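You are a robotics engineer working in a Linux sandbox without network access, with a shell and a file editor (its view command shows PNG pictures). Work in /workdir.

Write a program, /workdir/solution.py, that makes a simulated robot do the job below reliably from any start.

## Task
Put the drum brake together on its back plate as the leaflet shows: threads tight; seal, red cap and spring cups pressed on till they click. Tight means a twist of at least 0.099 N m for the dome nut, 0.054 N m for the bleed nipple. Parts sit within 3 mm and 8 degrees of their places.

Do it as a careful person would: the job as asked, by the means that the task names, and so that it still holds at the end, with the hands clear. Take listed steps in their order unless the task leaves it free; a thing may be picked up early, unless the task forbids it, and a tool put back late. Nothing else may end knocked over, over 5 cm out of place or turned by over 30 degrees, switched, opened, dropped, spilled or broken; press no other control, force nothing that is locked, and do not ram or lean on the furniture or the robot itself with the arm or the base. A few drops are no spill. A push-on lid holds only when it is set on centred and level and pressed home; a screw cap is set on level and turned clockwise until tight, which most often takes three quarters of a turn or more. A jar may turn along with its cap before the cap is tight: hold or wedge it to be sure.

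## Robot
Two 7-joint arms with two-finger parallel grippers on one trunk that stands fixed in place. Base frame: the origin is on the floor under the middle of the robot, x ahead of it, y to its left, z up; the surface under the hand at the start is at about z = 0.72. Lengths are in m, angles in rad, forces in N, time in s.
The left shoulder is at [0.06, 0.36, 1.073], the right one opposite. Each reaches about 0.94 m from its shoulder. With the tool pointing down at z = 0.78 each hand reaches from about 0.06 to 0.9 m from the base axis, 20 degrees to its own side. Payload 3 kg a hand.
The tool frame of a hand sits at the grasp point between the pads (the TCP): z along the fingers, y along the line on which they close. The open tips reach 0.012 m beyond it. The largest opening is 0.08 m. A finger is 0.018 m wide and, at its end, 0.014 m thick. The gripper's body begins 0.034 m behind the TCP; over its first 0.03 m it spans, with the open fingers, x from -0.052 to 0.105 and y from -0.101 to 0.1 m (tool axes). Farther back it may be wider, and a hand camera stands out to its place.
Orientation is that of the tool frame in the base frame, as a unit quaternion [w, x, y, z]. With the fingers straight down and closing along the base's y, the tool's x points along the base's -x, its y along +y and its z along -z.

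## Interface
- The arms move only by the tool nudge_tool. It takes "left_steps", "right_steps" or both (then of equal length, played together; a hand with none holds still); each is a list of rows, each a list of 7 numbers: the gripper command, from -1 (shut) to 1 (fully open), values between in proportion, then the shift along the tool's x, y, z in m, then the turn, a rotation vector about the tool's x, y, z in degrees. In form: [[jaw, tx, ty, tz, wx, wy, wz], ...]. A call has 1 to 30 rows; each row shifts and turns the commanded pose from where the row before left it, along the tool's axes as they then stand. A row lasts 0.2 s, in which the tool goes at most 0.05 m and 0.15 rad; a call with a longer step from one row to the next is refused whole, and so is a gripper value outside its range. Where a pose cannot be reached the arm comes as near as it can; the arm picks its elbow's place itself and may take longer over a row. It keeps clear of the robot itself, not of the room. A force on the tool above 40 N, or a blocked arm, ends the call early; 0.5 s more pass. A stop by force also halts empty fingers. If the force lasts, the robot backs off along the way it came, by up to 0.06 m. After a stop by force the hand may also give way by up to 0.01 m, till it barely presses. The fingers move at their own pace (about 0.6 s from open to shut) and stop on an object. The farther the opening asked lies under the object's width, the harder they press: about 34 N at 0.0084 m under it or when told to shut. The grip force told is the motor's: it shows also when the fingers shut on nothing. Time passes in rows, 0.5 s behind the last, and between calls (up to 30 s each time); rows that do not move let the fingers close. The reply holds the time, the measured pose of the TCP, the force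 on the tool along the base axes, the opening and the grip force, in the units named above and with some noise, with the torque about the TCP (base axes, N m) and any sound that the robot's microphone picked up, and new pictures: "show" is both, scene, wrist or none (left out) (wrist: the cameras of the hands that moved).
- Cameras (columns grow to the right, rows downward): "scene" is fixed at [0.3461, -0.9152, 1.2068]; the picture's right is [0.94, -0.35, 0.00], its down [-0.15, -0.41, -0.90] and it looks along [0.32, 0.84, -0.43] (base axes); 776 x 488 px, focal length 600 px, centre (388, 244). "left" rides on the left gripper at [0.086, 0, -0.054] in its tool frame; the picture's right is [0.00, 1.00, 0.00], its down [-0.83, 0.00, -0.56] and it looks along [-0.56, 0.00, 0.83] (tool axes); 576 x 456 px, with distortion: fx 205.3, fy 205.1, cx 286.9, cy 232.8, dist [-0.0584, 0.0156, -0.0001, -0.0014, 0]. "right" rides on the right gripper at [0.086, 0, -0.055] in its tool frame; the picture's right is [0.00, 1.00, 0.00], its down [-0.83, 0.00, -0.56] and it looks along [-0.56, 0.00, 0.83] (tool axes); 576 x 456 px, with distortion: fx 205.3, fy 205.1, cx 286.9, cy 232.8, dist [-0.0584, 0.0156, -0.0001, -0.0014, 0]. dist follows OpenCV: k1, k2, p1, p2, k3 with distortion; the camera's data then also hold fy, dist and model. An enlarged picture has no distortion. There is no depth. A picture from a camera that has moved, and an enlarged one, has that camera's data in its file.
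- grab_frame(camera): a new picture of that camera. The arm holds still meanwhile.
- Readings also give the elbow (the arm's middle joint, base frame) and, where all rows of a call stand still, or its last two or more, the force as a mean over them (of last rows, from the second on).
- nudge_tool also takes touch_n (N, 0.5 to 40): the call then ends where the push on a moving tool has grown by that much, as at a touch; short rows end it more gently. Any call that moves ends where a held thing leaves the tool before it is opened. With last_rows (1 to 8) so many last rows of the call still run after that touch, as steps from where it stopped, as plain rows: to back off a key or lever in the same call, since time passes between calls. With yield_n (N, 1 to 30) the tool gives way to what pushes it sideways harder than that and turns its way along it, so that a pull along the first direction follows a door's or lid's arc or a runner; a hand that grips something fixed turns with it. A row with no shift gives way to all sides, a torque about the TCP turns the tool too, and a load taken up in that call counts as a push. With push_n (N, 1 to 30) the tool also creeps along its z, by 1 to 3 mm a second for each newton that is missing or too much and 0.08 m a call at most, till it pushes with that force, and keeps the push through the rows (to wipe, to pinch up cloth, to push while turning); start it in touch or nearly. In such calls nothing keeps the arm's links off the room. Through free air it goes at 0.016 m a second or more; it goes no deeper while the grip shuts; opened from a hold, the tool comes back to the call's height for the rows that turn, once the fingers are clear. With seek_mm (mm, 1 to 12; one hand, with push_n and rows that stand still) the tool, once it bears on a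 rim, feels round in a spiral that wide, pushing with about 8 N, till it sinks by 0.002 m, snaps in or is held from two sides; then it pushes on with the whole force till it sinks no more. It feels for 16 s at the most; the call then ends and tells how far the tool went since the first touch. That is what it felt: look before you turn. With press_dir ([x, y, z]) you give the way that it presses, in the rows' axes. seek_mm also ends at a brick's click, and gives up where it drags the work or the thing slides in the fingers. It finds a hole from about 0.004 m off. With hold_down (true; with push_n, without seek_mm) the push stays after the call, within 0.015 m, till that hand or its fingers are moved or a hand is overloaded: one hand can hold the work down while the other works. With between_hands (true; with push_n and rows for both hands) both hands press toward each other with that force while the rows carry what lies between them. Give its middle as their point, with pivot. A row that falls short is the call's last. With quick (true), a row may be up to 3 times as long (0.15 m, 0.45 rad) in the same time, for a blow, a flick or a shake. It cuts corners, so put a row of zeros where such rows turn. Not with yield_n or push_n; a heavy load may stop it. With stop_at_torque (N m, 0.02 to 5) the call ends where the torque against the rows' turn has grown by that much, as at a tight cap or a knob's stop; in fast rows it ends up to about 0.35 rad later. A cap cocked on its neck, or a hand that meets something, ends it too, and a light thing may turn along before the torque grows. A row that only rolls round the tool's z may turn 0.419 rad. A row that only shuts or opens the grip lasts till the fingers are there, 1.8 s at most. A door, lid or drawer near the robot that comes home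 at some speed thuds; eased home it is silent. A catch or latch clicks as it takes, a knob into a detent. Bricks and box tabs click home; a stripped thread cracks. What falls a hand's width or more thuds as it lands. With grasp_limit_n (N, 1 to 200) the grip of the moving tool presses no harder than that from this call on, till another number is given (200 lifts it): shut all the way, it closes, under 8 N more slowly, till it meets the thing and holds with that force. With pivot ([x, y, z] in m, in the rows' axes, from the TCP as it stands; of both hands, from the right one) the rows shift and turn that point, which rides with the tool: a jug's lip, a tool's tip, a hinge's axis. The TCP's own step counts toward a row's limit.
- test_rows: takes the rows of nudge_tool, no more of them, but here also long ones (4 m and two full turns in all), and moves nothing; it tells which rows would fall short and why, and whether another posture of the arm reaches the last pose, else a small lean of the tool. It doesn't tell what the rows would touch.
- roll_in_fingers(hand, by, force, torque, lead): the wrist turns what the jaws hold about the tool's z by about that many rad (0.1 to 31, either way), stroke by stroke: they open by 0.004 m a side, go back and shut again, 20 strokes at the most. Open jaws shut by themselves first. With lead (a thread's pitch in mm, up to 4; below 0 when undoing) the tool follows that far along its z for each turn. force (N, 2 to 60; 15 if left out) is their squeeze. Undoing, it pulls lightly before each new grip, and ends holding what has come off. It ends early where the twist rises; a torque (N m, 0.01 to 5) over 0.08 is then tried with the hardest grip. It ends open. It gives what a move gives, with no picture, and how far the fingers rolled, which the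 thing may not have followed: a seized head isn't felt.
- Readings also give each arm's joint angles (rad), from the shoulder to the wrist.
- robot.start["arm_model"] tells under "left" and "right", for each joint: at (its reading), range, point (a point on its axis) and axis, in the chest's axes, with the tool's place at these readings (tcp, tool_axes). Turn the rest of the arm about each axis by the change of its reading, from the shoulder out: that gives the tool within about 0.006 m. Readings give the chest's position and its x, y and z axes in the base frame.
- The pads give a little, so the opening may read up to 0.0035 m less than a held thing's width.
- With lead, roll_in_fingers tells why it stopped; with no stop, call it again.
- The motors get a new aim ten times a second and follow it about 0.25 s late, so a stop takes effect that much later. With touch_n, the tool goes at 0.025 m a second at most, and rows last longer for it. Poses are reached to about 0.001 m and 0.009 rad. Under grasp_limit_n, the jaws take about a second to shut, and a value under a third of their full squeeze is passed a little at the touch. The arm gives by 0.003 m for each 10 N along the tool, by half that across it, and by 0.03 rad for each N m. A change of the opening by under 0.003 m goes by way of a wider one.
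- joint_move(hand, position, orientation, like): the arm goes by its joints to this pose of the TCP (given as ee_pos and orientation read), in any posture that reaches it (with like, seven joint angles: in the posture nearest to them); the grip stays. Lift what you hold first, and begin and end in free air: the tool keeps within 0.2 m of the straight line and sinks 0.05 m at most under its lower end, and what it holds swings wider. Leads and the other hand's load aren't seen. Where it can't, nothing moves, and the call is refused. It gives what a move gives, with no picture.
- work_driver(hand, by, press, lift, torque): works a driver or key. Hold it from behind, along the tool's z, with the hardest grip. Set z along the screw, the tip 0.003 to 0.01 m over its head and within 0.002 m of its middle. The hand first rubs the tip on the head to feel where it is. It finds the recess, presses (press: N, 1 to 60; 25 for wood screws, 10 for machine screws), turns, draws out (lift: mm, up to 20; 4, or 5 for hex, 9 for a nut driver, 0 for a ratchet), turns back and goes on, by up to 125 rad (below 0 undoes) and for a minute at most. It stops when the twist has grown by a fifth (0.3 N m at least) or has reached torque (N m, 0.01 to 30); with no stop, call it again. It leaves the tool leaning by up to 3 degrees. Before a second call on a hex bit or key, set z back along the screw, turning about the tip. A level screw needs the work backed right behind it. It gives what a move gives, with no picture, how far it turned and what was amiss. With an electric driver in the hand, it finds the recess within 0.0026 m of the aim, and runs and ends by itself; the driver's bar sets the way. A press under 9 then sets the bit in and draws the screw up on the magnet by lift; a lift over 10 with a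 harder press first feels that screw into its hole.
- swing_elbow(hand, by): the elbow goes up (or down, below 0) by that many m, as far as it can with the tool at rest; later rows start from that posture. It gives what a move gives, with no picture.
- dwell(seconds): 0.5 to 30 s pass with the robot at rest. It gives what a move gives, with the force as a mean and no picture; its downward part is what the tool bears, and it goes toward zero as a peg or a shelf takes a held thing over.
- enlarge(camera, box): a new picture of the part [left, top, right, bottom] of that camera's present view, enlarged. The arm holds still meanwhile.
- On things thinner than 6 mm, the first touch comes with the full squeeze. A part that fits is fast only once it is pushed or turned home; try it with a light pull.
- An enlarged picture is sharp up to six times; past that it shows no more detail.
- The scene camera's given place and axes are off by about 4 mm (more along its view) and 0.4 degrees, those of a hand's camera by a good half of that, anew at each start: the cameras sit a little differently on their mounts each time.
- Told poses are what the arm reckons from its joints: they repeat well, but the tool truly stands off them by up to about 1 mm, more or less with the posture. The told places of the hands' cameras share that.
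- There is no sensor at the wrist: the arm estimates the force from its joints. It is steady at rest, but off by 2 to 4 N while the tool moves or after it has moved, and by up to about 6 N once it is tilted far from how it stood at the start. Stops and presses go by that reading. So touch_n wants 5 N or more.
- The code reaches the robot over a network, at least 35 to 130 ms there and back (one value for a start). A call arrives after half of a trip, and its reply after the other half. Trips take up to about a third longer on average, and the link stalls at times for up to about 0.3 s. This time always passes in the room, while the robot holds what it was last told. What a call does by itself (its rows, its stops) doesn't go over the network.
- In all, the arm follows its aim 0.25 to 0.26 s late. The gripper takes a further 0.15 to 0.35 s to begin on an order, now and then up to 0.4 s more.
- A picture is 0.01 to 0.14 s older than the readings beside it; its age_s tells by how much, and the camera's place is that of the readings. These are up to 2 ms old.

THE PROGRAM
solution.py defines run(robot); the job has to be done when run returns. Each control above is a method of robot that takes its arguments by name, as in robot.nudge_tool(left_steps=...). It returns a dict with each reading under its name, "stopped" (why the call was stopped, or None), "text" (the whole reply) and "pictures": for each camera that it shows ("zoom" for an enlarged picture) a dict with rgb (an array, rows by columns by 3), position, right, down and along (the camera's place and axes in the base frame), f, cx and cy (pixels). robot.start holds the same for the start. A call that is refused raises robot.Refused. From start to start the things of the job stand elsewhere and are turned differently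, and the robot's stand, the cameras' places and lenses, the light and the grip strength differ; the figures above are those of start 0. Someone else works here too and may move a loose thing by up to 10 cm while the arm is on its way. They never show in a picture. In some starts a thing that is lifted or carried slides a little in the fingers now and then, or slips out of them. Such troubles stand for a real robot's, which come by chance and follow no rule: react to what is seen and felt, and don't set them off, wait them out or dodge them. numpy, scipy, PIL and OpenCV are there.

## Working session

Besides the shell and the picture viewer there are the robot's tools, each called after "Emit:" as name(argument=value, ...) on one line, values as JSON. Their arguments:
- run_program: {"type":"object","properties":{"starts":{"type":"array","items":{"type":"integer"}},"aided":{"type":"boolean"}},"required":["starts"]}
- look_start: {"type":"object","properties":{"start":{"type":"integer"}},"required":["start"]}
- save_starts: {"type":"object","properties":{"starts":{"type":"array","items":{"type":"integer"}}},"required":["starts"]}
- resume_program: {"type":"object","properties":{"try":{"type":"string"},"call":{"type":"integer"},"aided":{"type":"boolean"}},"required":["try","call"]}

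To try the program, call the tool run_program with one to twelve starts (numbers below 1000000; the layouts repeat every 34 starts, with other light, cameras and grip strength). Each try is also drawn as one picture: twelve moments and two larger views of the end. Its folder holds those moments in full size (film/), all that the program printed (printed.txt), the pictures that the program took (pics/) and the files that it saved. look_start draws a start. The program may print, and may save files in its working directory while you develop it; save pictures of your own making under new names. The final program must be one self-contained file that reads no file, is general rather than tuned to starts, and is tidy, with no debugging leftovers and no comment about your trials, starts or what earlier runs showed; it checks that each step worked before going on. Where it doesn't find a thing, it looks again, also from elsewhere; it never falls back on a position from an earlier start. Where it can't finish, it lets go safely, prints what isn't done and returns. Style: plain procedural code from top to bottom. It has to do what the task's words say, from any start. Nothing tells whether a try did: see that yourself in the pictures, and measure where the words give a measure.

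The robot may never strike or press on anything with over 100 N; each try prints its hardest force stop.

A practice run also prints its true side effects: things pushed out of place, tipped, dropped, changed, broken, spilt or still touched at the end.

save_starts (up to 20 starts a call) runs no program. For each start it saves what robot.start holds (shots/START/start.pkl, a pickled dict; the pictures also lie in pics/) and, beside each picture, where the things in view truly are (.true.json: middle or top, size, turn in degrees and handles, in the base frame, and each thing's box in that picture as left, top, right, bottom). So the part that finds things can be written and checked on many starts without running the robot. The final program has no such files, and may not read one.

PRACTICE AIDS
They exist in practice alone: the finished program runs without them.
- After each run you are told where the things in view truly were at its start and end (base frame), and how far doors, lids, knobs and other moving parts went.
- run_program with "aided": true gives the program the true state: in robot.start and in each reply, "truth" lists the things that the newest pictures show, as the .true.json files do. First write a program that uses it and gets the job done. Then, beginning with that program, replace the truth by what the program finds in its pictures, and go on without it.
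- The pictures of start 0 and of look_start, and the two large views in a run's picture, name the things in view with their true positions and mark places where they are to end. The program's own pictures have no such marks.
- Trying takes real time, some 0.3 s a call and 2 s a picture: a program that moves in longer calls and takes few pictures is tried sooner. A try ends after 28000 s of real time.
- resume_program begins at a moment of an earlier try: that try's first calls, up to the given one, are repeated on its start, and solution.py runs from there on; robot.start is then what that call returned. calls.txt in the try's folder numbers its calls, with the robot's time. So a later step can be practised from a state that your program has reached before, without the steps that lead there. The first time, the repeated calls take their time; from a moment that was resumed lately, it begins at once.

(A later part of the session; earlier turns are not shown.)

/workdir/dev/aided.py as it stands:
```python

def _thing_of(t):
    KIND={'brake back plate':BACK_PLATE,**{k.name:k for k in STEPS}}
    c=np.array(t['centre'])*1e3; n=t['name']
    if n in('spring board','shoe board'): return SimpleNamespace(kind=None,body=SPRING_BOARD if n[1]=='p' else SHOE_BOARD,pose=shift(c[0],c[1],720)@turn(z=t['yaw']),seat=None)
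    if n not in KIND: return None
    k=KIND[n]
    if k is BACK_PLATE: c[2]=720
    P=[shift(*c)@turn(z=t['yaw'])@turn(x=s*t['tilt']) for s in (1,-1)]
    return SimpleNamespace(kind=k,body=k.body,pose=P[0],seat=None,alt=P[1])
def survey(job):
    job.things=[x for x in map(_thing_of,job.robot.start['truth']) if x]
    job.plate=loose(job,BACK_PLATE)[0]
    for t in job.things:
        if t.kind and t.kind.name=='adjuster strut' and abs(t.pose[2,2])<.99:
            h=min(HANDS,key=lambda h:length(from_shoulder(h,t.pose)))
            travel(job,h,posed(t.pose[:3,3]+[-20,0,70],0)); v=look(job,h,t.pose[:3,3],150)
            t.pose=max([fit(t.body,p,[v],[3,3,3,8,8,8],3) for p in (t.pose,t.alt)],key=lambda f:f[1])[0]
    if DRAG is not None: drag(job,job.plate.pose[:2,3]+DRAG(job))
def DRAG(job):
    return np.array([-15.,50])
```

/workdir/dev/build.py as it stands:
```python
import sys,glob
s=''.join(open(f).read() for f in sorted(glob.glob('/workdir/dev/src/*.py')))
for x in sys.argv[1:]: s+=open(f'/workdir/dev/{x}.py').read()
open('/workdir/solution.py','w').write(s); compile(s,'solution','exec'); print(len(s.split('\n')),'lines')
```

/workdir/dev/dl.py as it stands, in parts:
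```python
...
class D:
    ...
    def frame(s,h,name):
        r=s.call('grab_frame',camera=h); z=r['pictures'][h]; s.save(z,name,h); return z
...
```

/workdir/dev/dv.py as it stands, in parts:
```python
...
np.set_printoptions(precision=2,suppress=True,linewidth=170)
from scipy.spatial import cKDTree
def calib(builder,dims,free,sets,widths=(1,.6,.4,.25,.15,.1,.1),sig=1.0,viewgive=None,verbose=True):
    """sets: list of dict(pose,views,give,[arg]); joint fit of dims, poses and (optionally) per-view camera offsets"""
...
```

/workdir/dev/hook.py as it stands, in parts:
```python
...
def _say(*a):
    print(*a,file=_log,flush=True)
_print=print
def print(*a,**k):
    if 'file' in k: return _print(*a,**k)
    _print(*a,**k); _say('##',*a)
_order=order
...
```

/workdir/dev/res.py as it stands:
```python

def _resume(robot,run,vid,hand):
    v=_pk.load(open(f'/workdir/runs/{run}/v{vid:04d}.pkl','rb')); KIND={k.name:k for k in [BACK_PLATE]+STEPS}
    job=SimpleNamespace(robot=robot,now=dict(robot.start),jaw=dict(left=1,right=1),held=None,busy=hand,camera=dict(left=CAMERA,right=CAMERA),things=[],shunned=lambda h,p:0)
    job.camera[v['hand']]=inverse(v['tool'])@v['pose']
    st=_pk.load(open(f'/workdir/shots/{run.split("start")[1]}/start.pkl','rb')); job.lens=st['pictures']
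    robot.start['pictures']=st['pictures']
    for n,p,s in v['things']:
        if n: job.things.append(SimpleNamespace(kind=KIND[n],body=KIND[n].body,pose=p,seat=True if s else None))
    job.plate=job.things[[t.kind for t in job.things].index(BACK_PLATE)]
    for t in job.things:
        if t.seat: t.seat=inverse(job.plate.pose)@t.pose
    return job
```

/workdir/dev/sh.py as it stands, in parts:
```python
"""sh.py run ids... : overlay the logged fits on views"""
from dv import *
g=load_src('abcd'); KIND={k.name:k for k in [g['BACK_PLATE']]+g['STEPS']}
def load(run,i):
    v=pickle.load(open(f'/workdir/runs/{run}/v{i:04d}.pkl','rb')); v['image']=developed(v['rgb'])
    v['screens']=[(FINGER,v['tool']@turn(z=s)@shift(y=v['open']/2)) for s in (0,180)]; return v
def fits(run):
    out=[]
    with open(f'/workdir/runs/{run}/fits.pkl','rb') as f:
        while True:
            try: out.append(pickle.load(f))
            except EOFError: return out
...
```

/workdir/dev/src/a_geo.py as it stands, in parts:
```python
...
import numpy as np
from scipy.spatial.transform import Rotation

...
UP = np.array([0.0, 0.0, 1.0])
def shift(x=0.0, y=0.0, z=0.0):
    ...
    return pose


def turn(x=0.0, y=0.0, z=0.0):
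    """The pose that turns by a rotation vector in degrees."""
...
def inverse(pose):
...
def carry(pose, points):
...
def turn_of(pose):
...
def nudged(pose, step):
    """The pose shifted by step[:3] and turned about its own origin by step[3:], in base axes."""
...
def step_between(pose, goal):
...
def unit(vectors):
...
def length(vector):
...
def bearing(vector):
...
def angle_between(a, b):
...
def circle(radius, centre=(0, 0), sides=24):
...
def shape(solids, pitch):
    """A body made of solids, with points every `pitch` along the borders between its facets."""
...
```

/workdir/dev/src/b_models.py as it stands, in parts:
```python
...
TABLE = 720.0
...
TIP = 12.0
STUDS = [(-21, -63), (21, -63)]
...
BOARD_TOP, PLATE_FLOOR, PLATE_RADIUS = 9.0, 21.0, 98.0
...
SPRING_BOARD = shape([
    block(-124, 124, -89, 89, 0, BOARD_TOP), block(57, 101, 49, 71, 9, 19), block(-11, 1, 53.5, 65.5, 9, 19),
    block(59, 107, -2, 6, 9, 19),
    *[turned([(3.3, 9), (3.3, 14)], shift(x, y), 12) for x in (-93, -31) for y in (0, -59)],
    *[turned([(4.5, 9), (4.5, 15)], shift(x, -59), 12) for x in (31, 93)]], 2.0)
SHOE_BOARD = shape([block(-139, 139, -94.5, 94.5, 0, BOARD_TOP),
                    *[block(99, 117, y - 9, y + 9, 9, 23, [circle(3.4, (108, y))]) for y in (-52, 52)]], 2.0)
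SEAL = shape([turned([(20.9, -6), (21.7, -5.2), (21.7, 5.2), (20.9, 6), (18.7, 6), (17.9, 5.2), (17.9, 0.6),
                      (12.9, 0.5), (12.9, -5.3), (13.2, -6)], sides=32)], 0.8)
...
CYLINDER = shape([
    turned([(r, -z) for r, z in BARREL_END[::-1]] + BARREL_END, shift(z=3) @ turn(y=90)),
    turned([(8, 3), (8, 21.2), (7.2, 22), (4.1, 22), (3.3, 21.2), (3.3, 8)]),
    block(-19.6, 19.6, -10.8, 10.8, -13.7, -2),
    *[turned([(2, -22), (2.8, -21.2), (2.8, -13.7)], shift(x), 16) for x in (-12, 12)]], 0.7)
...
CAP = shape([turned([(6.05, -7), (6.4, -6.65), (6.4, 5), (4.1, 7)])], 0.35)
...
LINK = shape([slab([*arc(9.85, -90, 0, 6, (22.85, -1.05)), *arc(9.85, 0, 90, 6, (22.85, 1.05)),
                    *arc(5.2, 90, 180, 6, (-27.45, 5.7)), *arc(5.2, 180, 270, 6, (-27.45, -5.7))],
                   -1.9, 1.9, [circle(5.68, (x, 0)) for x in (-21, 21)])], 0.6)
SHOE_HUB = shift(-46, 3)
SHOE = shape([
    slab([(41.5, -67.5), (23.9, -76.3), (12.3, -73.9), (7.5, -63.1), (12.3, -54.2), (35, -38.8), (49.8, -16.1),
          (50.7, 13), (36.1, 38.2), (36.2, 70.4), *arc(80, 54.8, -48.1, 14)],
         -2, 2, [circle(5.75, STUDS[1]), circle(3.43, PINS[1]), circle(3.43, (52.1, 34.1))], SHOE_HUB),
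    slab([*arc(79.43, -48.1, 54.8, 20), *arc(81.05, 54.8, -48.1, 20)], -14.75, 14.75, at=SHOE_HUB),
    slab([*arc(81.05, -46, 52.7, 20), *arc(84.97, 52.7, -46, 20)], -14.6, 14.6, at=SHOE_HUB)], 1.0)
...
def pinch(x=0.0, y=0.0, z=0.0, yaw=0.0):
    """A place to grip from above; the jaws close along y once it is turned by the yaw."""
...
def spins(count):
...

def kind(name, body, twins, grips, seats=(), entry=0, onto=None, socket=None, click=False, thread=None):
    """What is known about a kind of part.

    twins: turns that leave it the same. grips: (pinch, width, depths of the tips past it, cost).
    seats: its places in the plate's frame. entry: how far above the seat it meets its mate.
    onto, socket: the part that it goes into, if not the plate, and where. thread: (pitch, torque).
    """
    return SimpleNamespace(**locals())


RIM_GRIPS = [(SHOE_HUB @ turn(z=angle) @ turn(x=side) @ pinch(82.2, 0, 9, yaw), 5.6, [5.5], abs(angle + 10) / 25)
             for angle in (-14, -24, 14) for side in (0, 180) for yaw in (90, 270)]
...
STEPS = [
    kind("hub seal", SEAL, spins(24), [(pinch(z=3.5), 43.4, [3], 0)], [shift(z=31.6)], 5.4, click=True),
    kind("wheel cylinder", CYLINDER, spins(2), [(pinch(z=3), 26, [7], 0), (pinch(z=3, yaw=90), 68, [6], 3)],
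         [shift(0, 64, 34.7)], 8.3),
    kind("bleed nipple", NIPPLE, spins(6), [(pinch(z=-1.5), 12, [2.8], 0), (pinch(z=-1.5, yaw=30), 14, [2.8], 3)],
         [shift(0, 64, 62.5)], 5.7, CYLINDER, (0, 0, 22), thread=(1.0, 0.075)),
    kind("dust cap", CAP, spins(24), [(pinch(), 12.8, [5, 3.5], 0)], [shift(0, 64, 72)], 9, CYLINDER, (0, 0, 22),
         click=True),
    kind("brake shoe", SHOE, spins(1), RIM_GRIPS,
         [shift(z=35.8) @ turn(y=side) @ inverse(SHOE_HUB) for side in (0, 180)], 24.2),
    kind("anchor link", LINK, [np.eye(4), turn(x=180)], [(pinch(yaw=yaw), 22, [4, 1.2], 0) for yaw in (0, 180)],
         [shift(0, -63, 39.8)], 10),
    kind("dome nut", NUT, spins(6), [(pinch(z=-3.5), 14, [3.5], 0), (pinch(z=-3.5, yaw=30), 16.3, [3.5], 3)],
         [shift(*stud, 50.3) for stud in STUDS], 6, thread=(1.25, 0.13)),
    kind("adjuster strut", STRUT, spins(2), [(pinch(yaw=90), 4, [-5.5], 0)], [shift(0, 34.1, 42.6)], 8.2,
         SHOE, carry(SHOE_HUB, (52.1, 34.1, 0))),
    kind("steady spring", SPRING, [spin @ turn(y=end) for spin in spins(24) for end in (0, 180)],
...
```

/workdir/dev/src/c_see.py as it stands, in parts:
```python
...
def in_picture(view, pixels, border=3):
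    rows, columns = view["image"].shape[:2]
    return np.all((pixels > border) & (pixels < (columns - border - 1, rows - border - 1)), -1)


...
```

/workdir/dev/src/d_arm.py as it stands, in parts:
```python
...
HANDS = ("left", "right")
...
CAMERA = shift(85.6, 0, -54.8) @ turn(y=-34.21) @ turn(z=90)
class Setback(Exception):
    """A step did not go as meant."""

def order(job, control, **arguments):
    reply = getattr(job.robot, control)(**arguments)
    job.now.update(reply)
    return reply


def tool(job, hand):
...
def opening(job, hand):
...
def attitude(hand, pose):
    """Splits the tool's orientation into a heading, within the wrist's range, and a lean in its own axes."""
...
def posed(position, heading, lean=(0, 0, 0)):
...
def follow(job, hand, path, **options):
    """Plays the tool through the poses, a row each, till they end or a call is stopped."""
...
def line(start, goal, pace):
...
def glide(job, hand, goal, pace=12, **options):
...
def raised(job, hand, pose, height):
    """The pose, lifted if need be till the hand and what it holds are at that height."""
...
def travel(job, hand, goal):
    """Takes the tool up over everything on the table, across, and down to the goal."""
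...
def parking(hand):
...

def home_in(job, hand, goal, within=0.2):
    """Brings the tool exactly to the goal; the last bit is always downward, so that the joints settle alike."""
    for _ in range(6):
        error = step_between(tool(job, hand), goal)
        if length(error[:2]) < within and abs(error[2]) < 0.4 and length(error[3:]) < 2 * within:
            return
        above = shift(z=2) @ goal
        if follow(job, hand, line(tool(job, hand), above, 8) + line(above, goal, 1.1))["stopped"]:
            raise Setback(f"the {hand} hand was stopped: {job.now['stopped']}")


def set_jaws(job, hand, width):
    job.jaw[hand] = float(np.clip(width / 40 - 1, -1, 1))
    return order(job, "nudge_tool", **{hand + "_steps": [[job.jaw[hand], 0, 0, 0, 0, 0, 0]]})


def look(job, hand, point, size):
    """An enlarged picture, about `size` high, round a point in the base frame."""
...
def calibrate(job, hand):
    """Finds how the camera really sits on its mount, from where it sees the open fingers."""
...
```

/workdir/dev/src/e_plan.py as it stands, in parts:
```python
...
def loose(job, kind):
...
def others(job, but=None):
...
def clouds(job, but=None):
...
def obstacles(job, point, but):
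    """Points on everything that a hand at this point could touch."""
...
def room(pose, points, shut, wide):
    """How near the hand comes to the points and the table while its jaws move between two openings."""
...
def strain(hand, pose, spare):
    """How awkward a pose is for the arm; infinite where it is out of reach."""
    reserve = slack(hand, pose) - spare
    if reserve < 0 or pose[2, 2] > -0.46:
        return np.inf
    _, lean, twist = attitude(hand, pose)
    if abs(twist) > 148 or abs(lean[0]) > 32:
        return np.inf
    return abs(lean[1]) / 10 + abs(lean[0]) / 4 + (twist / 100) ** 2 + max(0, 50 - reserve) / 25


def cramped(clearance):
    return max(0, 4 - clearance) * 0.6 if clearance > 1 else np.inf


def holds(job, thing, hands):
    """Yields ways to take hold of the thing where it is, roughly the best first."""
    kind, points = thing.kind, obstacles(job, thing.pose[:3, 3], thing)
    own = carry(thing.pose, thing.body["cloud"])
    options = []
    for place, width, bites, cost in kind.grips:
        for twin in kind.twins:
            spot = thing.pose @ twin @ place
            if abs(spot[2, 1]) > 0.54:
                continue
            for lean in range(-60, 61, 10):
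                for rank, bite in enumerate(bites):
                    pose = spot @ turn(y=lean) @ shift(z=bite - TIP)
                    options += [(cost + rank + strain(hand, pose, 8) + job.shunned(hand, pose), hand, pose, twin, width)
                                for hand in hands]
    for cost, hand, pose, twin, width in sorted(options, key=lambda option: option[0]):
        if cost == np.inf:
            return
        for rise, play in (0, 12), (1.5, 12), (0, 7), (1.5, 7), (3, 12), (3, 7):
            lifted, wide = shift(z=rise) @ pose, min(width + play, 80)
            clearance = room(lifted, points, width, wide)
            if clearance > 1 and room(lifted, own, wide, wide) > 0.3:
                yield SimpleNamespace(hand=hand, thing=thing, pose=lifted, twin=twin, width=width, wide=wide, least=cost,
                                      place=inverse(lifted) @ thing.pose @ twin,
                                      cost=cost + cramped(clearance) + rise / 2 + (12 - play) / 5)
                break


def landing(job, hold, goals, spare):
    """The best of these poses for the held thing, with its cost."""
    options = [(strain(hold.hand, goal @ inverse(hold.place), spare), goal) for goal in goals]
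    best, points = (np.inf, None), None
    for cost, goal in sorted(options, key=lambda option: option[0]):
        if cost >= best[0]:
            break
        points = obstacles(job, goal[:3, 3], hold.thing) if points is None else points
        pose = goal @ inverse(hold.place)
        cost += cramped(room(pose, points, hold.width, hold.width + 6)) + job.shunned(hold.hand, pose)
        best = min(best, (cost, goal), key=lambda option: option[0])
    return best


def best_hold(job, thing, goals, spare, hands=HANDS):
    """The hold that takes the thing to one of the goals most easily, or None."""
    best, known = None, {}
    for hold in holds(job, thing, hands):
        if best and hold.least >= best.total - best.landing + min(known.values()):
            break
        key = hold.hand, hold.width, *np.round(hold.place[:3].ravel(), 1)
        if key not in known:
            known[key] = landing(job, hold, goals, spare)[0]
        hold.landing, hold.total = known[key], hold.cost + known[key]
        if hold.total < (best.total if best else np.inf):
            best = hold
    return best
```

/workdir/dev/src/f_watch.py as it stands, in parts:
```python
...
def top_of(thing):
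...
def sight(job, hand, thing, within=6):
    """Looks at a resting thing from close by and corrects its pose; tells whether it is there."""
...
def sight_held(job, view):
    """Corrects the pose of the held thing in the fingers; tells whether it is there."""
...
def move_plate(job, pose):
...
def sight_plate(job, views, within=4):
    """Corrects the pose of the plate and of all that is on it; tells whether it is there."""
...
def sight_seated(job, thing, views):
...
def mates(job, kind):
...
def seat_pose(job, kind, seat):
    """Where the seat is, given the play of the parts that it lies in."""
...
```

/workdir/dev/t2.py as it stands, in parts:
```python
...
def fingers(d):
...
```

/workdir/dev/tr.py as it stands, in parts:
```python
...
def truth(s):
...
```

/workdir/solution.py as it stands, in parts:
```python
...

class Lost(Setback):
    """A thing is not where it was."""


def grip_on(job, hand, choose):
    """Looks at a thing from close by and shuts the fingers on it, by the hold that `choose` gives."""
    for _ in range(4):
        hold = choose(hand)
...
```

Emit:
resume_program(try="011_start0", call=30)

```text
start 0: the program ran to its end; ended at 86 s after 27 calls; force stops 0; side effects: db seal is still touched; picture: runs/016_start0/film.png
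truly, at the start (base frame, m): brake back plate middle [0.681, -0.092, 0.75], turned 95.0 degrees; brake shoe middle [0.576, 0.311, 0.744], turned 84.0 degrees; steady spring middle [0.655, -0.332, 0.736], turned -26.0 degrees; brake shoe middle [0.566, 0.219, 0.744], turned -96.0 degrees; steady spring middle [0.483, -0.062, 0.727], turned -6.0 degrees; adjuster strut middle [0.531, 0.04, 0.729], turned 19.0 degrees; anchor link middle [0.594, -0.449, 0.741], turned -92.0 degrees; wheel cylinder middle [0.467, -0.205, 0.742], turned -165.0 degrees; dome nut middle [0.483, -0.148, 0.728], turned 121.0 degrees; spring cup middle [0.536, -0.395, 0.739], turned -92.0 degrees; dome nut middle [0.645, -0.263, 0.737], turned 8.0 degrees; spring cup middle [0.534, -0.457, 0.739], turned -92.0 degrees; bleed nipple middle [0.448, -0.385, 0.731], turned -38.0 degrees; dust cap middle [0.809, -0.448, 0.727], turned -2.0 degrees; hub seal middle [0.444, -0.011, 0.726], turned 166.0 degrees; spring board middle [0.597, -0.366, 0.729], turned -92.0 degrees
truly, at the end (base frame, m): brake back plate middle [0.667, -0.046, 0.75], turned 93.0 degrees; brake shoe middle [0.576, 0.311, 0.744], turned 84.0 degrees; steady spring middle [0.655, -0.332, 0.736], turned -26.0 degrees; brake shoe middle [0.566, 0.219, 0.744], turned -96.0 degrees; steady spring middle [0.483, -0.062, 0.727], turned -6.0 degrees; adjuster strut middle [0.531, 0.04, 0.729], turned 19.0 degrees; anchor link middle [0.594, -0.449, 0.741], turned -92.0 degrees; wheel cylinder middle [0.467, -0.205, 0.742], turned -165.0 degrees; dome nut middle [0.483, -0.148, 0.728], turned 121.0 degrees; spring cup middle [0.536, -0.395, 0.739], turned -92.0 degrees; dome nut middle [0.645, -0.263, 0.737], turned 8.0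 degrees; spring cup middle [0.534, -0.457, 0.739], turned -92.0 degrees; bleed nipple middle [0.448, -0.385, 0.731], turned -38.0 degrees; dust cap middle [0.809, -0.448, 0.727], turned -2.0 degrees; hub seal middle [0.443, -0.01, 0.746], turned 169.0 degrees; shoe board middle [0.566, 0.223, 0.731], turned -96.0 degrees
42 42.0 0.3
40 40.300000000000004 0.2
37 37.199999999999996 0.2
limit 2 27.400000000000002 8.3
limit 4 30.0 5.0
wall 4.3
```

```bash
cd /workdir/dev; ls ../runs/016_start0/ | grep ^v; python3 sh.py 016_start0 $(ls ../runs/016_start0/ | grep ^v | sed 's/v0*//;s/.pkl/r/' | sed 4d)
```

```text
v0003.pkl
v0006.pkl
v0009.pkl
v0020.pkl
v0023.pkl
v0025.pkl
v0027.pkl
```

View /workdir/dev/m.png

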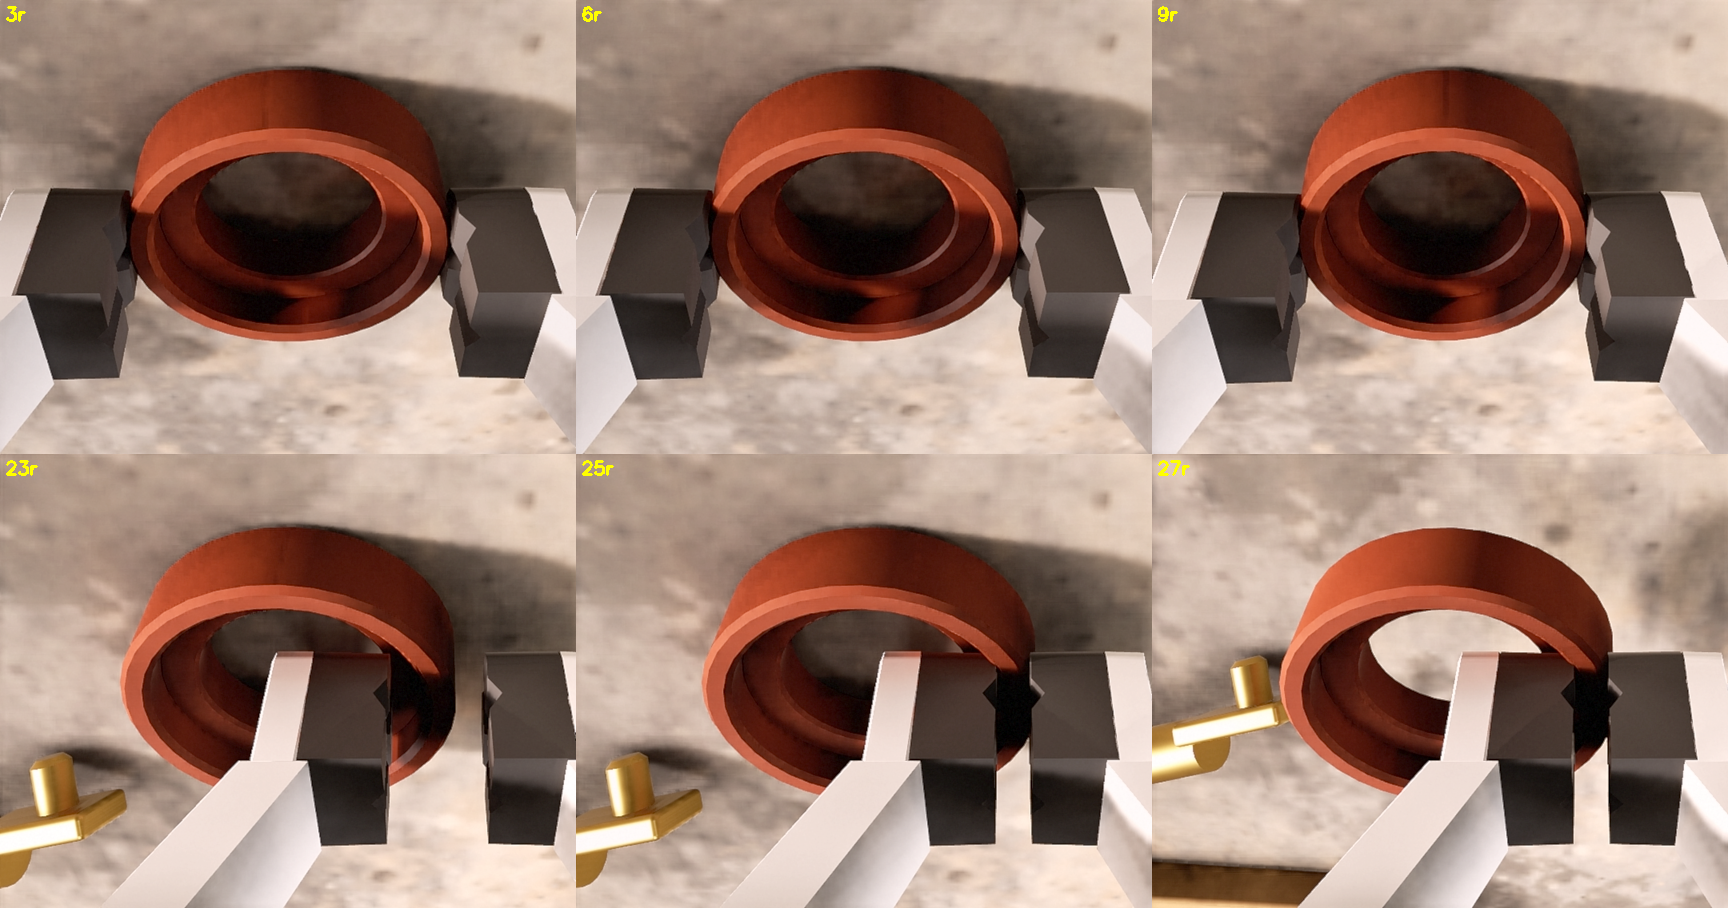

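```bash
cd /workdir/dev; python3 - <<'E'
p='src/b_models.py'; s=open(p).read()
i=s.index('def kind(')
j=s.index('RIM_GRIPS')
s=s[:i]+'''def kind(name, body, twins, grips, seats=(), entry=0, onto=None, socket=None, click=False, torque=None,
         rests=(np.eye(4),)):
    """What is known about a kind of part.

    twins: turns that leave it the same. grips: (pinch, width, depths of the tips past it, cost).
    seats: its places in the plate's frame. entry: how far above the seat it meets its mate.
    onto, socket: the part that it goes into, if not the plate, and where.
    click, torque: how it is made fast. rests: the ways in which it can be left on the table.
    """
    return SimpleNamespace(**locals())


'''+s[j:]
s=s.replace('[(pinch(z=3.5), 43.4, [3], 0)]','[(pinch(0, 19.2, 4.6), 4.8, [3], 0)]')
s=s.replace('[shift(0, 64, 34.7)], 8.3','[shift(0, 64, 35.5)], 8.3')
s=s.replace('[shift(0, 64, 62.5)], 5.7, CYLINDER, (0, 0, 22), thread=(1.0, 0.075))','[shift(0, 64, 63.3)], 5.7, CYLINDER, (0, 0, 22), torque=0.08)')
s=s.replace('[shift(0, 64, 72)]','[shift(0, 64, 72.8)]')
s=s.replace('[shift(*stud, 50.3) for stud in STUDS], 6, thread=(1.25, 0.13))','[shift(*stud, 51.6) for stud in STUDS], 4.8, torque=0.14)')
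s=s.replace('shift(z=35.8) @','shift(z=36.1) @').replace('[shift(0, -63, 39.8)]','[shift(0, -63, 40.2)]').replace('shift(0, 34.1, 42.6)','shift(0, 34.1, 42.9)')
s=s.replace('''         SHOE, carry(SHOE_HUB, (52.1, 34.1, 0))),''','''         SHOE, carry(SHOE_HUB, (52.1, 34.1, 0)), rests=[turn(x=roll) for roll in (50, -50, 0)]),''')
open(p,'w').write(s)

p='src/c_see.py'; s=open(p).read()
s=s.replace('''    rows, columns = view["image"].shape[:2]
    return np.all(''','''    """Which pixels lie in the picture, and above the hand's body at its foot."""
    rows, columns = view["image"].shape[:2]
    rows = min(rows, view["centre"][1] + 0.76 * view["f"])
    return np.all(''')
open(p,'w').write(s)

p='src/d_arm.py'; s=open(p).read()
i=s.index('def home_in'); j=s.index('def set_jaws')
s=s[:i]+'''def home_in(job, hand, goal):
    """Sinks to the goal in short steps and corrects with each; that way the joints settle best."""
    for _ in range(12):
        here = tool(job, hand)
        error = step_between(here, goal)
        if error[2] > -0.7:
            return
        step = error * (0.7 if length(error[:2]) < 1 else 1)
        step[2] = max(error[2], -2.5)
        if follow(job, hand, line(here, nudged(here, step), 1.4))["stopped"]:
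            raise Setback(f"the {hand} hand was stopped: {job.now['stopped']}")


def descend(job, hand, depth, pace, touch):
    return glide(job, hand, shift(z=-depth) @ tool(job, hand), pace, touch_n=touch)


def ascend(job, hand, height, pace=6):
    return glide(job, hand, shift(z=height) @ tool(job, hand), pace)


def press(job, hand, force, **options):
    """Pushes straight down with this force."""
    return order(job, "nudge_tool", **{hand + "_steps": [[job.jaw[hand], 0, 0, 0, 0, 0, 0]] * 8}, push_n=force,
                 press_dir=[float(v) for v in -tool(job, hand)[2, :3]], **options)


'''+s[j:]
open(p,'w').write(s)

p='src/e_plan.py'; s=open(p).read()
s=s.replace('job.shunned(hand, pose)','shunned(job, hand, pose)').replace('job.shunned(hold.hand, pose)','shunned(job, hold.hand, pose)')
s=s.replace('abs(twist) > 148','abs(twist) > 165').replace('(twist / 100) ** 2 +','(twist / 110) ** 4 + abs(twist) / 200 +')
s=s.replace('''def cramped(''','''def shunned(job, hand, pose):
    """A cost for poses like those that went wrong before."""
    return 4 * sum(hand == other and length(pose[:3, 3] - failed[:3, 3]) < 20 and length(turn_of(inverse(pose) @ failed)) < 20
                   for other, failed in job.failures)


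def cramped(''')
s=s.replace('''def best_hold(job, thing, goals, spare, hands=HANDS):''','''def best_hold(job, thing, goals, spare, hands=HANDS, suits=lambda hold: True):''')
s=s.replace('''    for hold in holds(job, thing, hands):
        if best and''','''    for hold in filter(suits, holds(job, thing, hands)):
        if best and''')
open(p,'w').write(s)
for p in ('t12.py','t13.py','res.py'):
    s=open(p).read(); s=s.replace('shunned=lambda h,p:0','failures=[]'); open(p,'w').write(s)
E
cat > src/h_handle.py <<'E'

# ---------------------------------------------------------------- picking up and setting down


def grip(job, thing, goals, spare, **wishes):
    """Looks at the thing from close by and shuts the fingers on it, so that it can be taken to a goal."""
    hands = HANDS
    for _ in range(4):
        hold = best_hold(job, thing, goals, spare, hands, **wishes)
        if hold is None:
            raise Setback(f"there is no way to take hold of the {thing.kind.name}")
        hand, hands, before = hold.hand, [hold.hand], thing.pose
        job.attempt = hand, hold.pose
        set_jaws(job, hand, hold.wide)
        travel(job, hand, raised(job, hand, shift(z=16) @ hold.pose, min(top_of(thing), hold.pose[2, 3]) + 8))
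        if not sight(job, hand, thing):
            raise Lost(thing)
        step = step_between(before, thing.pose)
        if length(step[:3]) < 2.5 and length(step[3:]) < 4:
            break
    goal = thing.pose @ hold.twin @ inverse(hold.place)
    home_in(job, hand, shift(z=tool(job, hand)[2, 3] - goal[2, 3] - 5) @ goal)
    if descend(job, hand, tool(job, hand)[2, 3] - goal[2, 3], 3, 8)["stopped"]:
        raise Setback(f"the fingers met something on their way to the {thing.kind.name}")
    set_jaws(job, hand, 0)
    if not -3 < opening(job, hand) - hold.width < 2.5:
        raise Setback(f"the grip on the {thing.kind.name} is not right")
    centred = hold.place[1, 3]
    hold.place = inverse(tool(job, hand)) @ thing.pose @ hold.twin
    hold.place[1, 3] = centred
    return hold


def take(job, thing, goals, spare):
    job.held = grip(job, thing, goals, spare)
    ascend(job, job.held.hand, 22, 4)
    check_held(job, look_held(job))


def look_held(job):
    held = job.held
    return look(job, held.hand, (tool(job, held.hand) @ held.place)[:3, 3], 2 * held.thing.body["radius"] + 26)


def check_held(job, view):
    held = job.held
    if opening(job, held.hand) < held.width - 3 or not sight_held(job, view):
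        raise Lost(held.thing)


def release(job):
    held, job.held = job.held, None
    held.thing.pose = tool(job, held.hand) @ held.place
    set_jaws(job, held.hand, held.width + 6)


def height_over(job, goal):
    return (tool(job, job.held.hand) @ job.held.place)[2, 3] - goal[2, 3]


def choose_goal(job, goals):
    """The goal that suits the thing best as it now sits in the fingers."""
    cost, goal = landing(job, job.held, [shift(z=2) @ goal for goal in goals], 8)
    if cost == np.inf:
        raise Setback(f"the {job.held.thing.kind.name} cannot be set down as it is held")
    goal = shift(z=-2) @ goal
    job.attempt = job.held.hand, goal @ inverse(job.held.place)
    return goal


def set_down(job, goals):
    hand, thing = job.held.hand, job.held.thing
    goal = choose_goal(job, goals)
    travel(job, hand, shift(z=14) @ goal @ inverse(job.held.place))
    check_held(job, look_held(job))
    home_in(job, hand, shift(z=8) @ goal @ inverse(job.held.place))
    descend(job, hand, height_over(job, goal) + 2.5, 1, 5)
    release(job)
    ascend(job, hand, 30)
    thing.pose = min((resting(thing.kind, rest, thing.pose) for rest in thing.kind.rests),
                     key=lambda pose: length(turn_of(inverse(pose) @ thing.pose)))
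    if not sight(job, hand, thing):
        raise Lost(thing)


def resting(kind, rest, pose):
    """The pose, tipped the shortest way into this way of resting and lowered onto the table."""
    axis = np.cross(pose[:3, :3] @ rest[2, :3], UP)
    pose = nudged(pose, np.r_[0, 0, 0, unit(axis) * angle_between(pose[:3, :3] @ rest[2, :3], UP)])
    return lowered(kind.body, pose)


def lowered(body, pose, floor=TABLE):
    return shift(z=floor - carry(pose, body["points"])[:, 2].min()) @ pose


def free_spots(job, thing, shun=None):
    """A few roomy places on the table that both arms reach, the best first."""
    points = np.concatenate([*clouds(job, thing), *([] if shun is None else [shun])])[:, :2]
    spots = np.array([(x, y) for x in range(390, 740, 15) for y in range(-420, 421, 15)], float)
    space = cKDTree(points).query(spots)[0] - thing.body["radius"]
    stretch = np.hypot(spots[:, 0] - 60, abs(spots[:, 1]) + 360)
    costs = np.where(space > 12, np.maximum(stretch - 620, 0) / 3 - np.minimum(space, 60), np.inf)
    costs += np.linalg.norm(spots - thing.pose[:2, 3], axis=1) / 40
    chosen = []
    while len(chosen) < 4 and costs.min() < np.inf:
        chosen.append(spots[costs.argmin()])
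        costs[np.linalg.norm(spots - chosen[-1], axis=1) < 70] = np.inf
    return chosen


def table_goals(kind, spot, rests, tilt=0):
    """Poses on the table at this spot; a tilted part rights itself when it is let go."""
    yaws = spins(1 if len(kind.twins) > 6 and not tilt and len(rests) == 1 else 12)
    return [lowered(kind.body, shift(*spot) @ yaw @ turn(y=tilt) @ rest @ twin)
            for yaw in yaws for rest in rests for twin in kind.twins]


def restand(job, thing, goals=None, shun=None):
    """Sets the thing down at a free spot; with goals, so that it gets to one of them easily from there."""
    kind, lying = thing.kind, thing.pose
    for tilt in (0, 15) if len(kind.twins) > 2 else (0,):
        for spot in free_spots(job, thing, shun):
            places = table_goals(kind, spot, kind.rests, tilt)
            if goals and len(kind.twins) <= 2:
                costs = []
                for thing.pose in places:
                    onward = best_hold(job, thing, goals, 25)
                    costs.append(onward.total if onward else np.inf)
                thing.pose = lying
                places = [place for place, cost in zip(places, costs) if cost < min(costs) + 4]
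            if places and best_hold(job, thing, places, 25):
                take(job, thing, places, 25)
                set_down(job, places)
                return True
    return False
E
cat > src/i_fit.py <<'E'

# ---------------------------------------------------------------- fitting a part


def line_up(job, seat):
    """Brings the held part just over its seat by sight, and returns its pose at the seat."""
    held = job.held
    hand, kind = held.hand, held.thing.kind
    twin = inverse(seat_pose(job, kind, seat)) @ choose_goal(job, seat_goals(job, kind, seat))
    for _ in range(4):
        hover = shift(z=kind.entry + 11) @ seat_pose(job, kind, seat) @ twin @ inverse(held.place)
        travel(job, hand, hover)
        views = [look_held(job), look(job, hand, carry(job.plate.pose, (0, 0, 30)), 210)]
        check_held(job, views[0])
        if not sight_plate(job, views):
            raise Lost(job.plate)
        for mate in mates(job, kind):
            sight_seated(job, mate, views)
        goal = seat_pose(job, kind, seat) @ twin
        error = step_between(hover, shift(z=kind.entry + 11) @ goal @ inverse(held.place))
        if length(error[:3]) < 2.5 and length(error[3:]) < 3:
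            break
    home_in(job, hand, shift(z=kind.entry + 1) @ goal @ inverse(held.place))
    return goal


def seat_goals(job, kind, seat):
    """The poses in which the part may be let go at its seat; a thread is let go as soon as it is set on."""
    pose = shift(z=kind.entry - 1 if kind.torque else 0) @ seat_pose(job, kind, seat)
    return [pose @ twin for twin in kind.twins]


def clicked(reply):
    return "click" in reply["text"]


def press_home(job, hand):
    for force in 10, 15, 20, 25, 30:
        reply = press(job, hand, force)
        print('   press', force, tool(job, hand)[:3, 3])
        if clicked(reply):
            return True
    return False


def press_with_tips(job, thing, width):
    """Presses a part home from above, with the fingertips this far apart."""
    hand = job.busy
    middle = np.r_[thing.pose[:2, 3], top_of(thing) + TIP]
    points = obstacles(job, middle, thing)
    poses = [posed(middle, heading, (0, lean, 0)) for heading in range(0, 360, 15) for lean in (0, -10, 10)]
    pose = min(poses, key=lambda pose: strain(hand, pose, 8) + cramped(room(shift(z=-3) @ pose, points, width, width)))
    set_jaws(job, hand, width)
    travel(job, hand, shift(z=9) @ pose)
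    home_in(job, hand, shift(z=2) @ pose)
    return clicked(descend(job, hand, 14, 1, 6)) or press_home(job, hand)


def roll(job, hand, axis, angle, pace, sink=0.0, **options):
    """Turns the tool clockwise, as seen from above, about an upright axis."""
    here, count = tool(job, hand), int(np.ceil(abs(angle) / pace))
    return follow(job, hand, [shift(*axis, -sink * k / count) @ turn(z=-angle * k / count) @ shift(*-axis) @ here
                              for k in range(1, count + 1)], **options)


def screw_in(job, thing, goal):
    """Turns a part that is set on its thread, stroke by stroke, till it is tight."""
    kind, hand = thing.kind, job.busy
    place, width, (bite,), _ = kind.grips[0]
    ascend(job, hand, 24)
    if not sight(job, hand, thing, 2):
        raise Lost(thing)
    axis, top = thing.pose[:2, 3], thing.pose[2, 3]
    upright = shift(*axis, top) @ turn(z=bearing(thing.pose[:3, 0]))
    poses = [upright @ twin @ place @ shift(z=bite - TIP) for twin in kind.twins]
    start = min(poses, key=lambda pose: abs(attitude(hand, pose)[2] - 90))
    set_jaws(job, hand, width + 10)
    travel(job, hand, shift(z=20) @ start)
    home_in(job, hand, shift(z=12) @ start)
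    descend(job, hand, tool(job, hand)[2, 3] - start[2, 3], 2, 8)
    for stroke in range(24):
        set_jaws(job, hand, 0)
        flats = opening(job, hand)
        before = tool(job, hand)
        sink = min(0.5, max(0.0, before[2, 3] - start[2, 3] + top - goal[2, 3]))
        reply = roll(job, hand, axis, 180, 8, sink, stop_at_torque=kind.torque)
        print('   stroke', stroke, flats, opening(job, hand), attitude(hand, tool(job, hand))[2], tool(job, hand)[:3, 3], reply["stopped"])
        if reply["stopped"]:
            for _ in range(3):
                reply = roll(job, hand, axis, 12, 1.5, stop_at_torque=kind.torque)
                print('   again', opening(job, hand), attitude(hand, tool(job, hand))[2], reply["stopped"])
            break
        set_jaws(job, hand, width + 10)
        roll(job, hand, axis, -180, 12)
    thing.pose = shift(*axis, goal[2, 3]) @ turn(z=bearing(tool(job, hand)[:3, 0]))
    set_jaws(job, hand, width + 10)


def install(job, thing, seat):
    kind = thing.kind
    for _ in range(3):
        hold = best_hold(job, thing, seat_goals(job, kind, seat), 25)
        print('   plan', hold and (hold.hand, hold.cost, hold.landing))
        if (hold and hold.total < 13) or not restand(job, thing, seat_goals(job, kind, seat)):
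            break
    take(job, thing, seat_goals(job, kind, seat), 25)
    hand = job.held.hand
    goal = line_up(job, seat)
    fast = clicked(descend(job, hand, height_over(job, goal) + 3, 1, 6))
    print('   over', height_over(job, goal))
    if not kind.torque and not kind.click and height_over(job, goal) > 2:
        press(job, hand, 8, seek_mm=4)
        print('   seek over', height_over(job, goal))
    if kind.click and kind.body is not SEAL:
        fast = fast or press_home(job, hand)
        print('   pressed over', height_over(job, goal))
    release(job)
    if kind.torque:
        screw_in(job, thing, goal)
    ascend(job, hand, 25)
    if kind.click and not fast:
        sight(job, hand, thing, 2)
        print('   tips', press_with_tips(job, thing, 28 if kind.body is SEAL else 0 if kind.body is CAP else 8))
        ascend(job, hand, 25)
        thing.pose = goal
    print('   seen', sight(job, hand, thing, 2))
    print('   seated', step_between(goal, thing.pose).round(2))
    thing.seat = inverse(job.plate.pose) @ thing.pose
E
cat > src/k_run.py <<'E'

# ---------------------------------------------------------------- the job


def drag_target(job):
    """Where to slide the plate so that both arms reach it, and the small things that are in the way."""
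    here = job.plate.pose[:2, 3]
    trees = [(thing, cKDTree(carry(thing.pose, thing.body["cloud"])[:, :2])) for thing in others(job, job.plate)
             if thing.seat is None]
    ways = np.array([(x, y) for x in range(-260, 21, 10) for y in range(-150, 151, 10)], float)
    paths = here + ways[:, None] * np.linspace(0.1, 1, 10)[:, None]
    stretch = np.sort([np.linalg.norm(here + ways - (60, 360 * side), axis=1) for side in (-1, 1)], axis=0)
    costs = np.maximum(stretch - 685, 0).T @ (3, 0.6) + np.linalg.norm(ways, axis=1) / 6 + 10 * ways.any(1)
    blocking = []
    for thing, tree in trees:
        keep = min(PLATE_RADIUS + 14, tree.query(here)[0] - 1)
        blocking.append((tree.query(paths)[0] < keep).any(1) & ways.any(1))
        costs += blocking[-1] * (25 if thing.kind else 1e6)
    best = costs.argmin()
    return here + ways[best], [thing for (thing, _), blocks in zip(trees, blocking) if blocks[best]]


def bring_plate(job):
    """Slides the plate by its boss to where the arms can work on it upright."""
    plate = job.plate
    for _ in range(8):
        target, blockers = drag_target(job)
        way = np.r_[target - plate.pose[:2, 3], 0]
        print('drag', way, [thing.kind.name for thing in blockers])
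        if length(way) < 15:
            return
        if blockers:
            swept = np.concatenate([circle(PLATE_RADIUS + 20, plate.pose[:2, 3] + way[:2] * share)
                                    for share in np.linspace(0, 1, 12)])
            inner = plate.pose[:2, 3] + way[:2] * np.linspace(0, 1, 12)[:, None]
            lane = np.concatenate([swept, *(circle(radius, centre) for centre in inner for radius in (30, 60, 90))])
            if not restand(job, blockers[0], shun=np.c_[lane, np.zeros(len(lane))]):
                return
            continue
        hold = grip(job, plate, [shift(*way) @ plate.pose], 10,
                    suits=lambda hold: abs(hold.pose[:3, 1] @ unit(way)) > 0.6)
        way[:2] = target - plate.pose[:2, 3]
        glide(job, hold.hand, shift(*way) @ tool(job, hold.hand), 6)
        move_plate(job, shift(*((tool(job, hold.hand) @ hold.place)[:2, 3] - plate.pose[:2, 3])) @ plate.pose)
        set_jaws(job, hold.hand, hold.wide)
        ascend(job, hold.hand, 45)
        if not sight(job, hold.hand, plate):
            raise Lost(plate)


def run(robot):
    job = SimpleNamespace(robot=robot, now=dict(robot.start), jaw=dict(left=1, right=1), held=None, busy=None,
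                          camera=dict(left=CAMERA, right=CAMERA), things=[], failures=[])
    for hand in HANDS:
        job.busy = None
        travel(job, hand, parking(hand))
        calibrate(job, hand)
    survey(job)
    try:
        bring_plate(job)
        for kind in STEPS:
            for seat in kind.seats:
                things = [thing for thing in loose(job, kind) if len(kind.twins) > 1 or (thing.pose[2, 2] > 0) == (seat[2, 2] > 0)]
                for attempt in range(3):
                    try:
                        install(job, things[0], seat)
                        break
                    except Lost as trouble:
                        print(trouble)
                        if job.held:
                            raise
                        ascend(job, job.busy, 40)
                        find(job, trouble.thing)
    except Setback as trouble:
        print(trouble)
    job.held = None
    ascend(job, job.busy, 40)
    look(job, job.busy, job.plate.pose[:3, 3], 250)
E
python3 - <<'E'
p='/workdir/dev/src/d_arm.py'; s=open(p).read()
s=s.replace('''def order(''','''class Lost(Setback):
    def __init__(self, thing):
        super().__init__(f"the {thing.kind.name} is not where it should be")
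        self.thing = thing


def order(''',1)
open(p,'w').write(s)
p='/workdir/dev/src/a_geo.py'; s=open(p).read()
s=s.replace('from scipy.spatial.transform','from scipy.spatial import cKDTree\nfrom scipy.spatial.transform')
open(p,'w').write(s)
p='/workdir/dev/aided.py'; s=open(p).read()
i=s.index('    if DRAG is not None')
s=s[:i]+'''def find(job,thing):
    r=order(job,'grab_frame',camera='scene'); T=[x for x in map(_thing_of,r['truth']) if x and x.kind is thing.kind]
    rest=[t for t in job.things if t.kind is thing.kind and t is not thing]
    T=[x for x in T if all(length(x.pose[:3,3]-t.pose[:3,3])>8 for t in rest)]
    print('FIND',thing.kind.name,thing.pose[:3,3],[x.pose[:3,3] for x in T])
    if not T: raise Setback('not in truth')
    if thing is job.plate: move_plate(job,T[0].pose)
    else: thing.pose=T[0].pose
'''
s=s.replace('''    job.things=[x for x in map(_thing_of,job.robot.start['truth']) if x]
''','''    job.things=[x for x in map(_thing_of,job.robot.start['truth']) if x]
    if not any(t.body is SHOE_BOARD for t in job.things):
        S=[t for t in job.things if t.body is SHOE and t.pose[2,2]>0][0]
        job.things.append(SimpleNamespace(kind=None,body=SHOE_BOARD,pose=shift(*S.pose[:2,3],720)@turn(z=bearing(S.pose[:3,0])),seat=None))
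''')
open(p,'w').write(s)
E
python3 - <<'E'
import sys; sys.path.insert(0,'/workdir/dev')
import tr
for s in range(20):
    T=tr.truth(s); n=[t['name'] for t in T]
    print(s,len(T),[x for x in n if 'board' in x],[(t['name'][-6:],t['tilt']) for t in T if t['tilt'] not in(0,180)],[(t['name'][-5:],t['centre'][:2]) for t in T if 'plate' in t['name']])
E
python3 build.py hook aided
```

```text
0 16 ['spring board'] [(' strut', 50)] [('plate', [0.681, -0.092])]
1 16 ['shoe board'] [] [('plate', [0.7, 0.08])]
2 16 ['shoe board'] [(' strut', 3)] [('plate', [0.824, -0.027])]
3 16 ['spring board'] [('e shoe', 14)] [('plate', [0.808, -0.043])]
4 16 ['shoe board'] [] [('plate', [0.499, -0.062])]
5 16 ['spring board'] [] [('plate', [0.618, 0.065])]
6 16 ['shoe board'] [(' strut', 135)] [('plate', [0.773, -0.04])]
7 16 ['spring board'] [(' strut', 99)] [('plate', [0.668, 0.0])]
8 16 ['spring board'] [] [('plate', [0.702, 0.111])]
9 16 ['shoe board'] [(' strut', 18)] [('plate', [0.768, 0.055])]
10 16 ['spring board'] [(' strut', 15)] [('plate', [0.621, 0.154])]
11 16 ['shoe board'] [(' strut', 63)] [('plate', [0.595, -0.037])]
12 16 ['shoe board'] [] [('plate', [0.696, 0.011])]
13 16 ['spring board'] [] [('plate', [0.58, 0.15])]
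14 16 ['shoe board'] [(' strut', 50), ('nipple', 90)] [('plate', [0.776, 0.099])]
15 16 ['shoe board'] [(' strut', 36)] [('plate', [0.647, 0.021])]
16 16 ['shoe board'] [(' strut', 3)] [('plate', [0.82, -0.027])]
17 16 ['shoe board'] [(' strut', 5), ('me nut', 90), ('me nut', 90)] [('plate', [0.757, -0.061])]
18 16 ['shoe board'] [('e shoe', 1), ('me nut', 90), ('spring', 90)] [('plate', [0.545, 0.033])]
19 16 ['spring board'] [(' strut', 63), ('e shoe', 1)] [('plate', [0.68, 0.081])]
1275 lines
```

```bash
cd /workdir/dev; python3 - <<'E'
p='/workdir/dev/aided.py'; s=open(p).read()
s=s.replace('''    job.plate=loose''','''    if not any(t.body is SPRING_BOARD for t in job.things):
        S=[t for t in job.things if t.body is LINK][0]
        job.things.append(SimpleNamespace(kind=None,body=SPRING_BOARD,pose=shift(*S.pose[:2,3],720)@turn(z=bearing(S.pose[:3,0]))@shift(-83),seat=None))
    job.plate=loose''')
open(p,'w').write(s)
p='/workdir/dev/hook.py'; s=open(p).read()
s=s.replace("    _print(*a,**k); _say('##',*a)","    _say('##',*[round(float(x),2) if isinstance(x,float) else x for x in a])")
s+='''_run=run
def run(robot):
    try: _run(robot)
    except Exception:
        import traceback; _say('## CRASH',traceback.format_exc()); _print(traceback.format_exc()[-600:])
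'''
open(p,'w').write(s)
E
python3 build.py hook aided
```

```text
1283 lines
```

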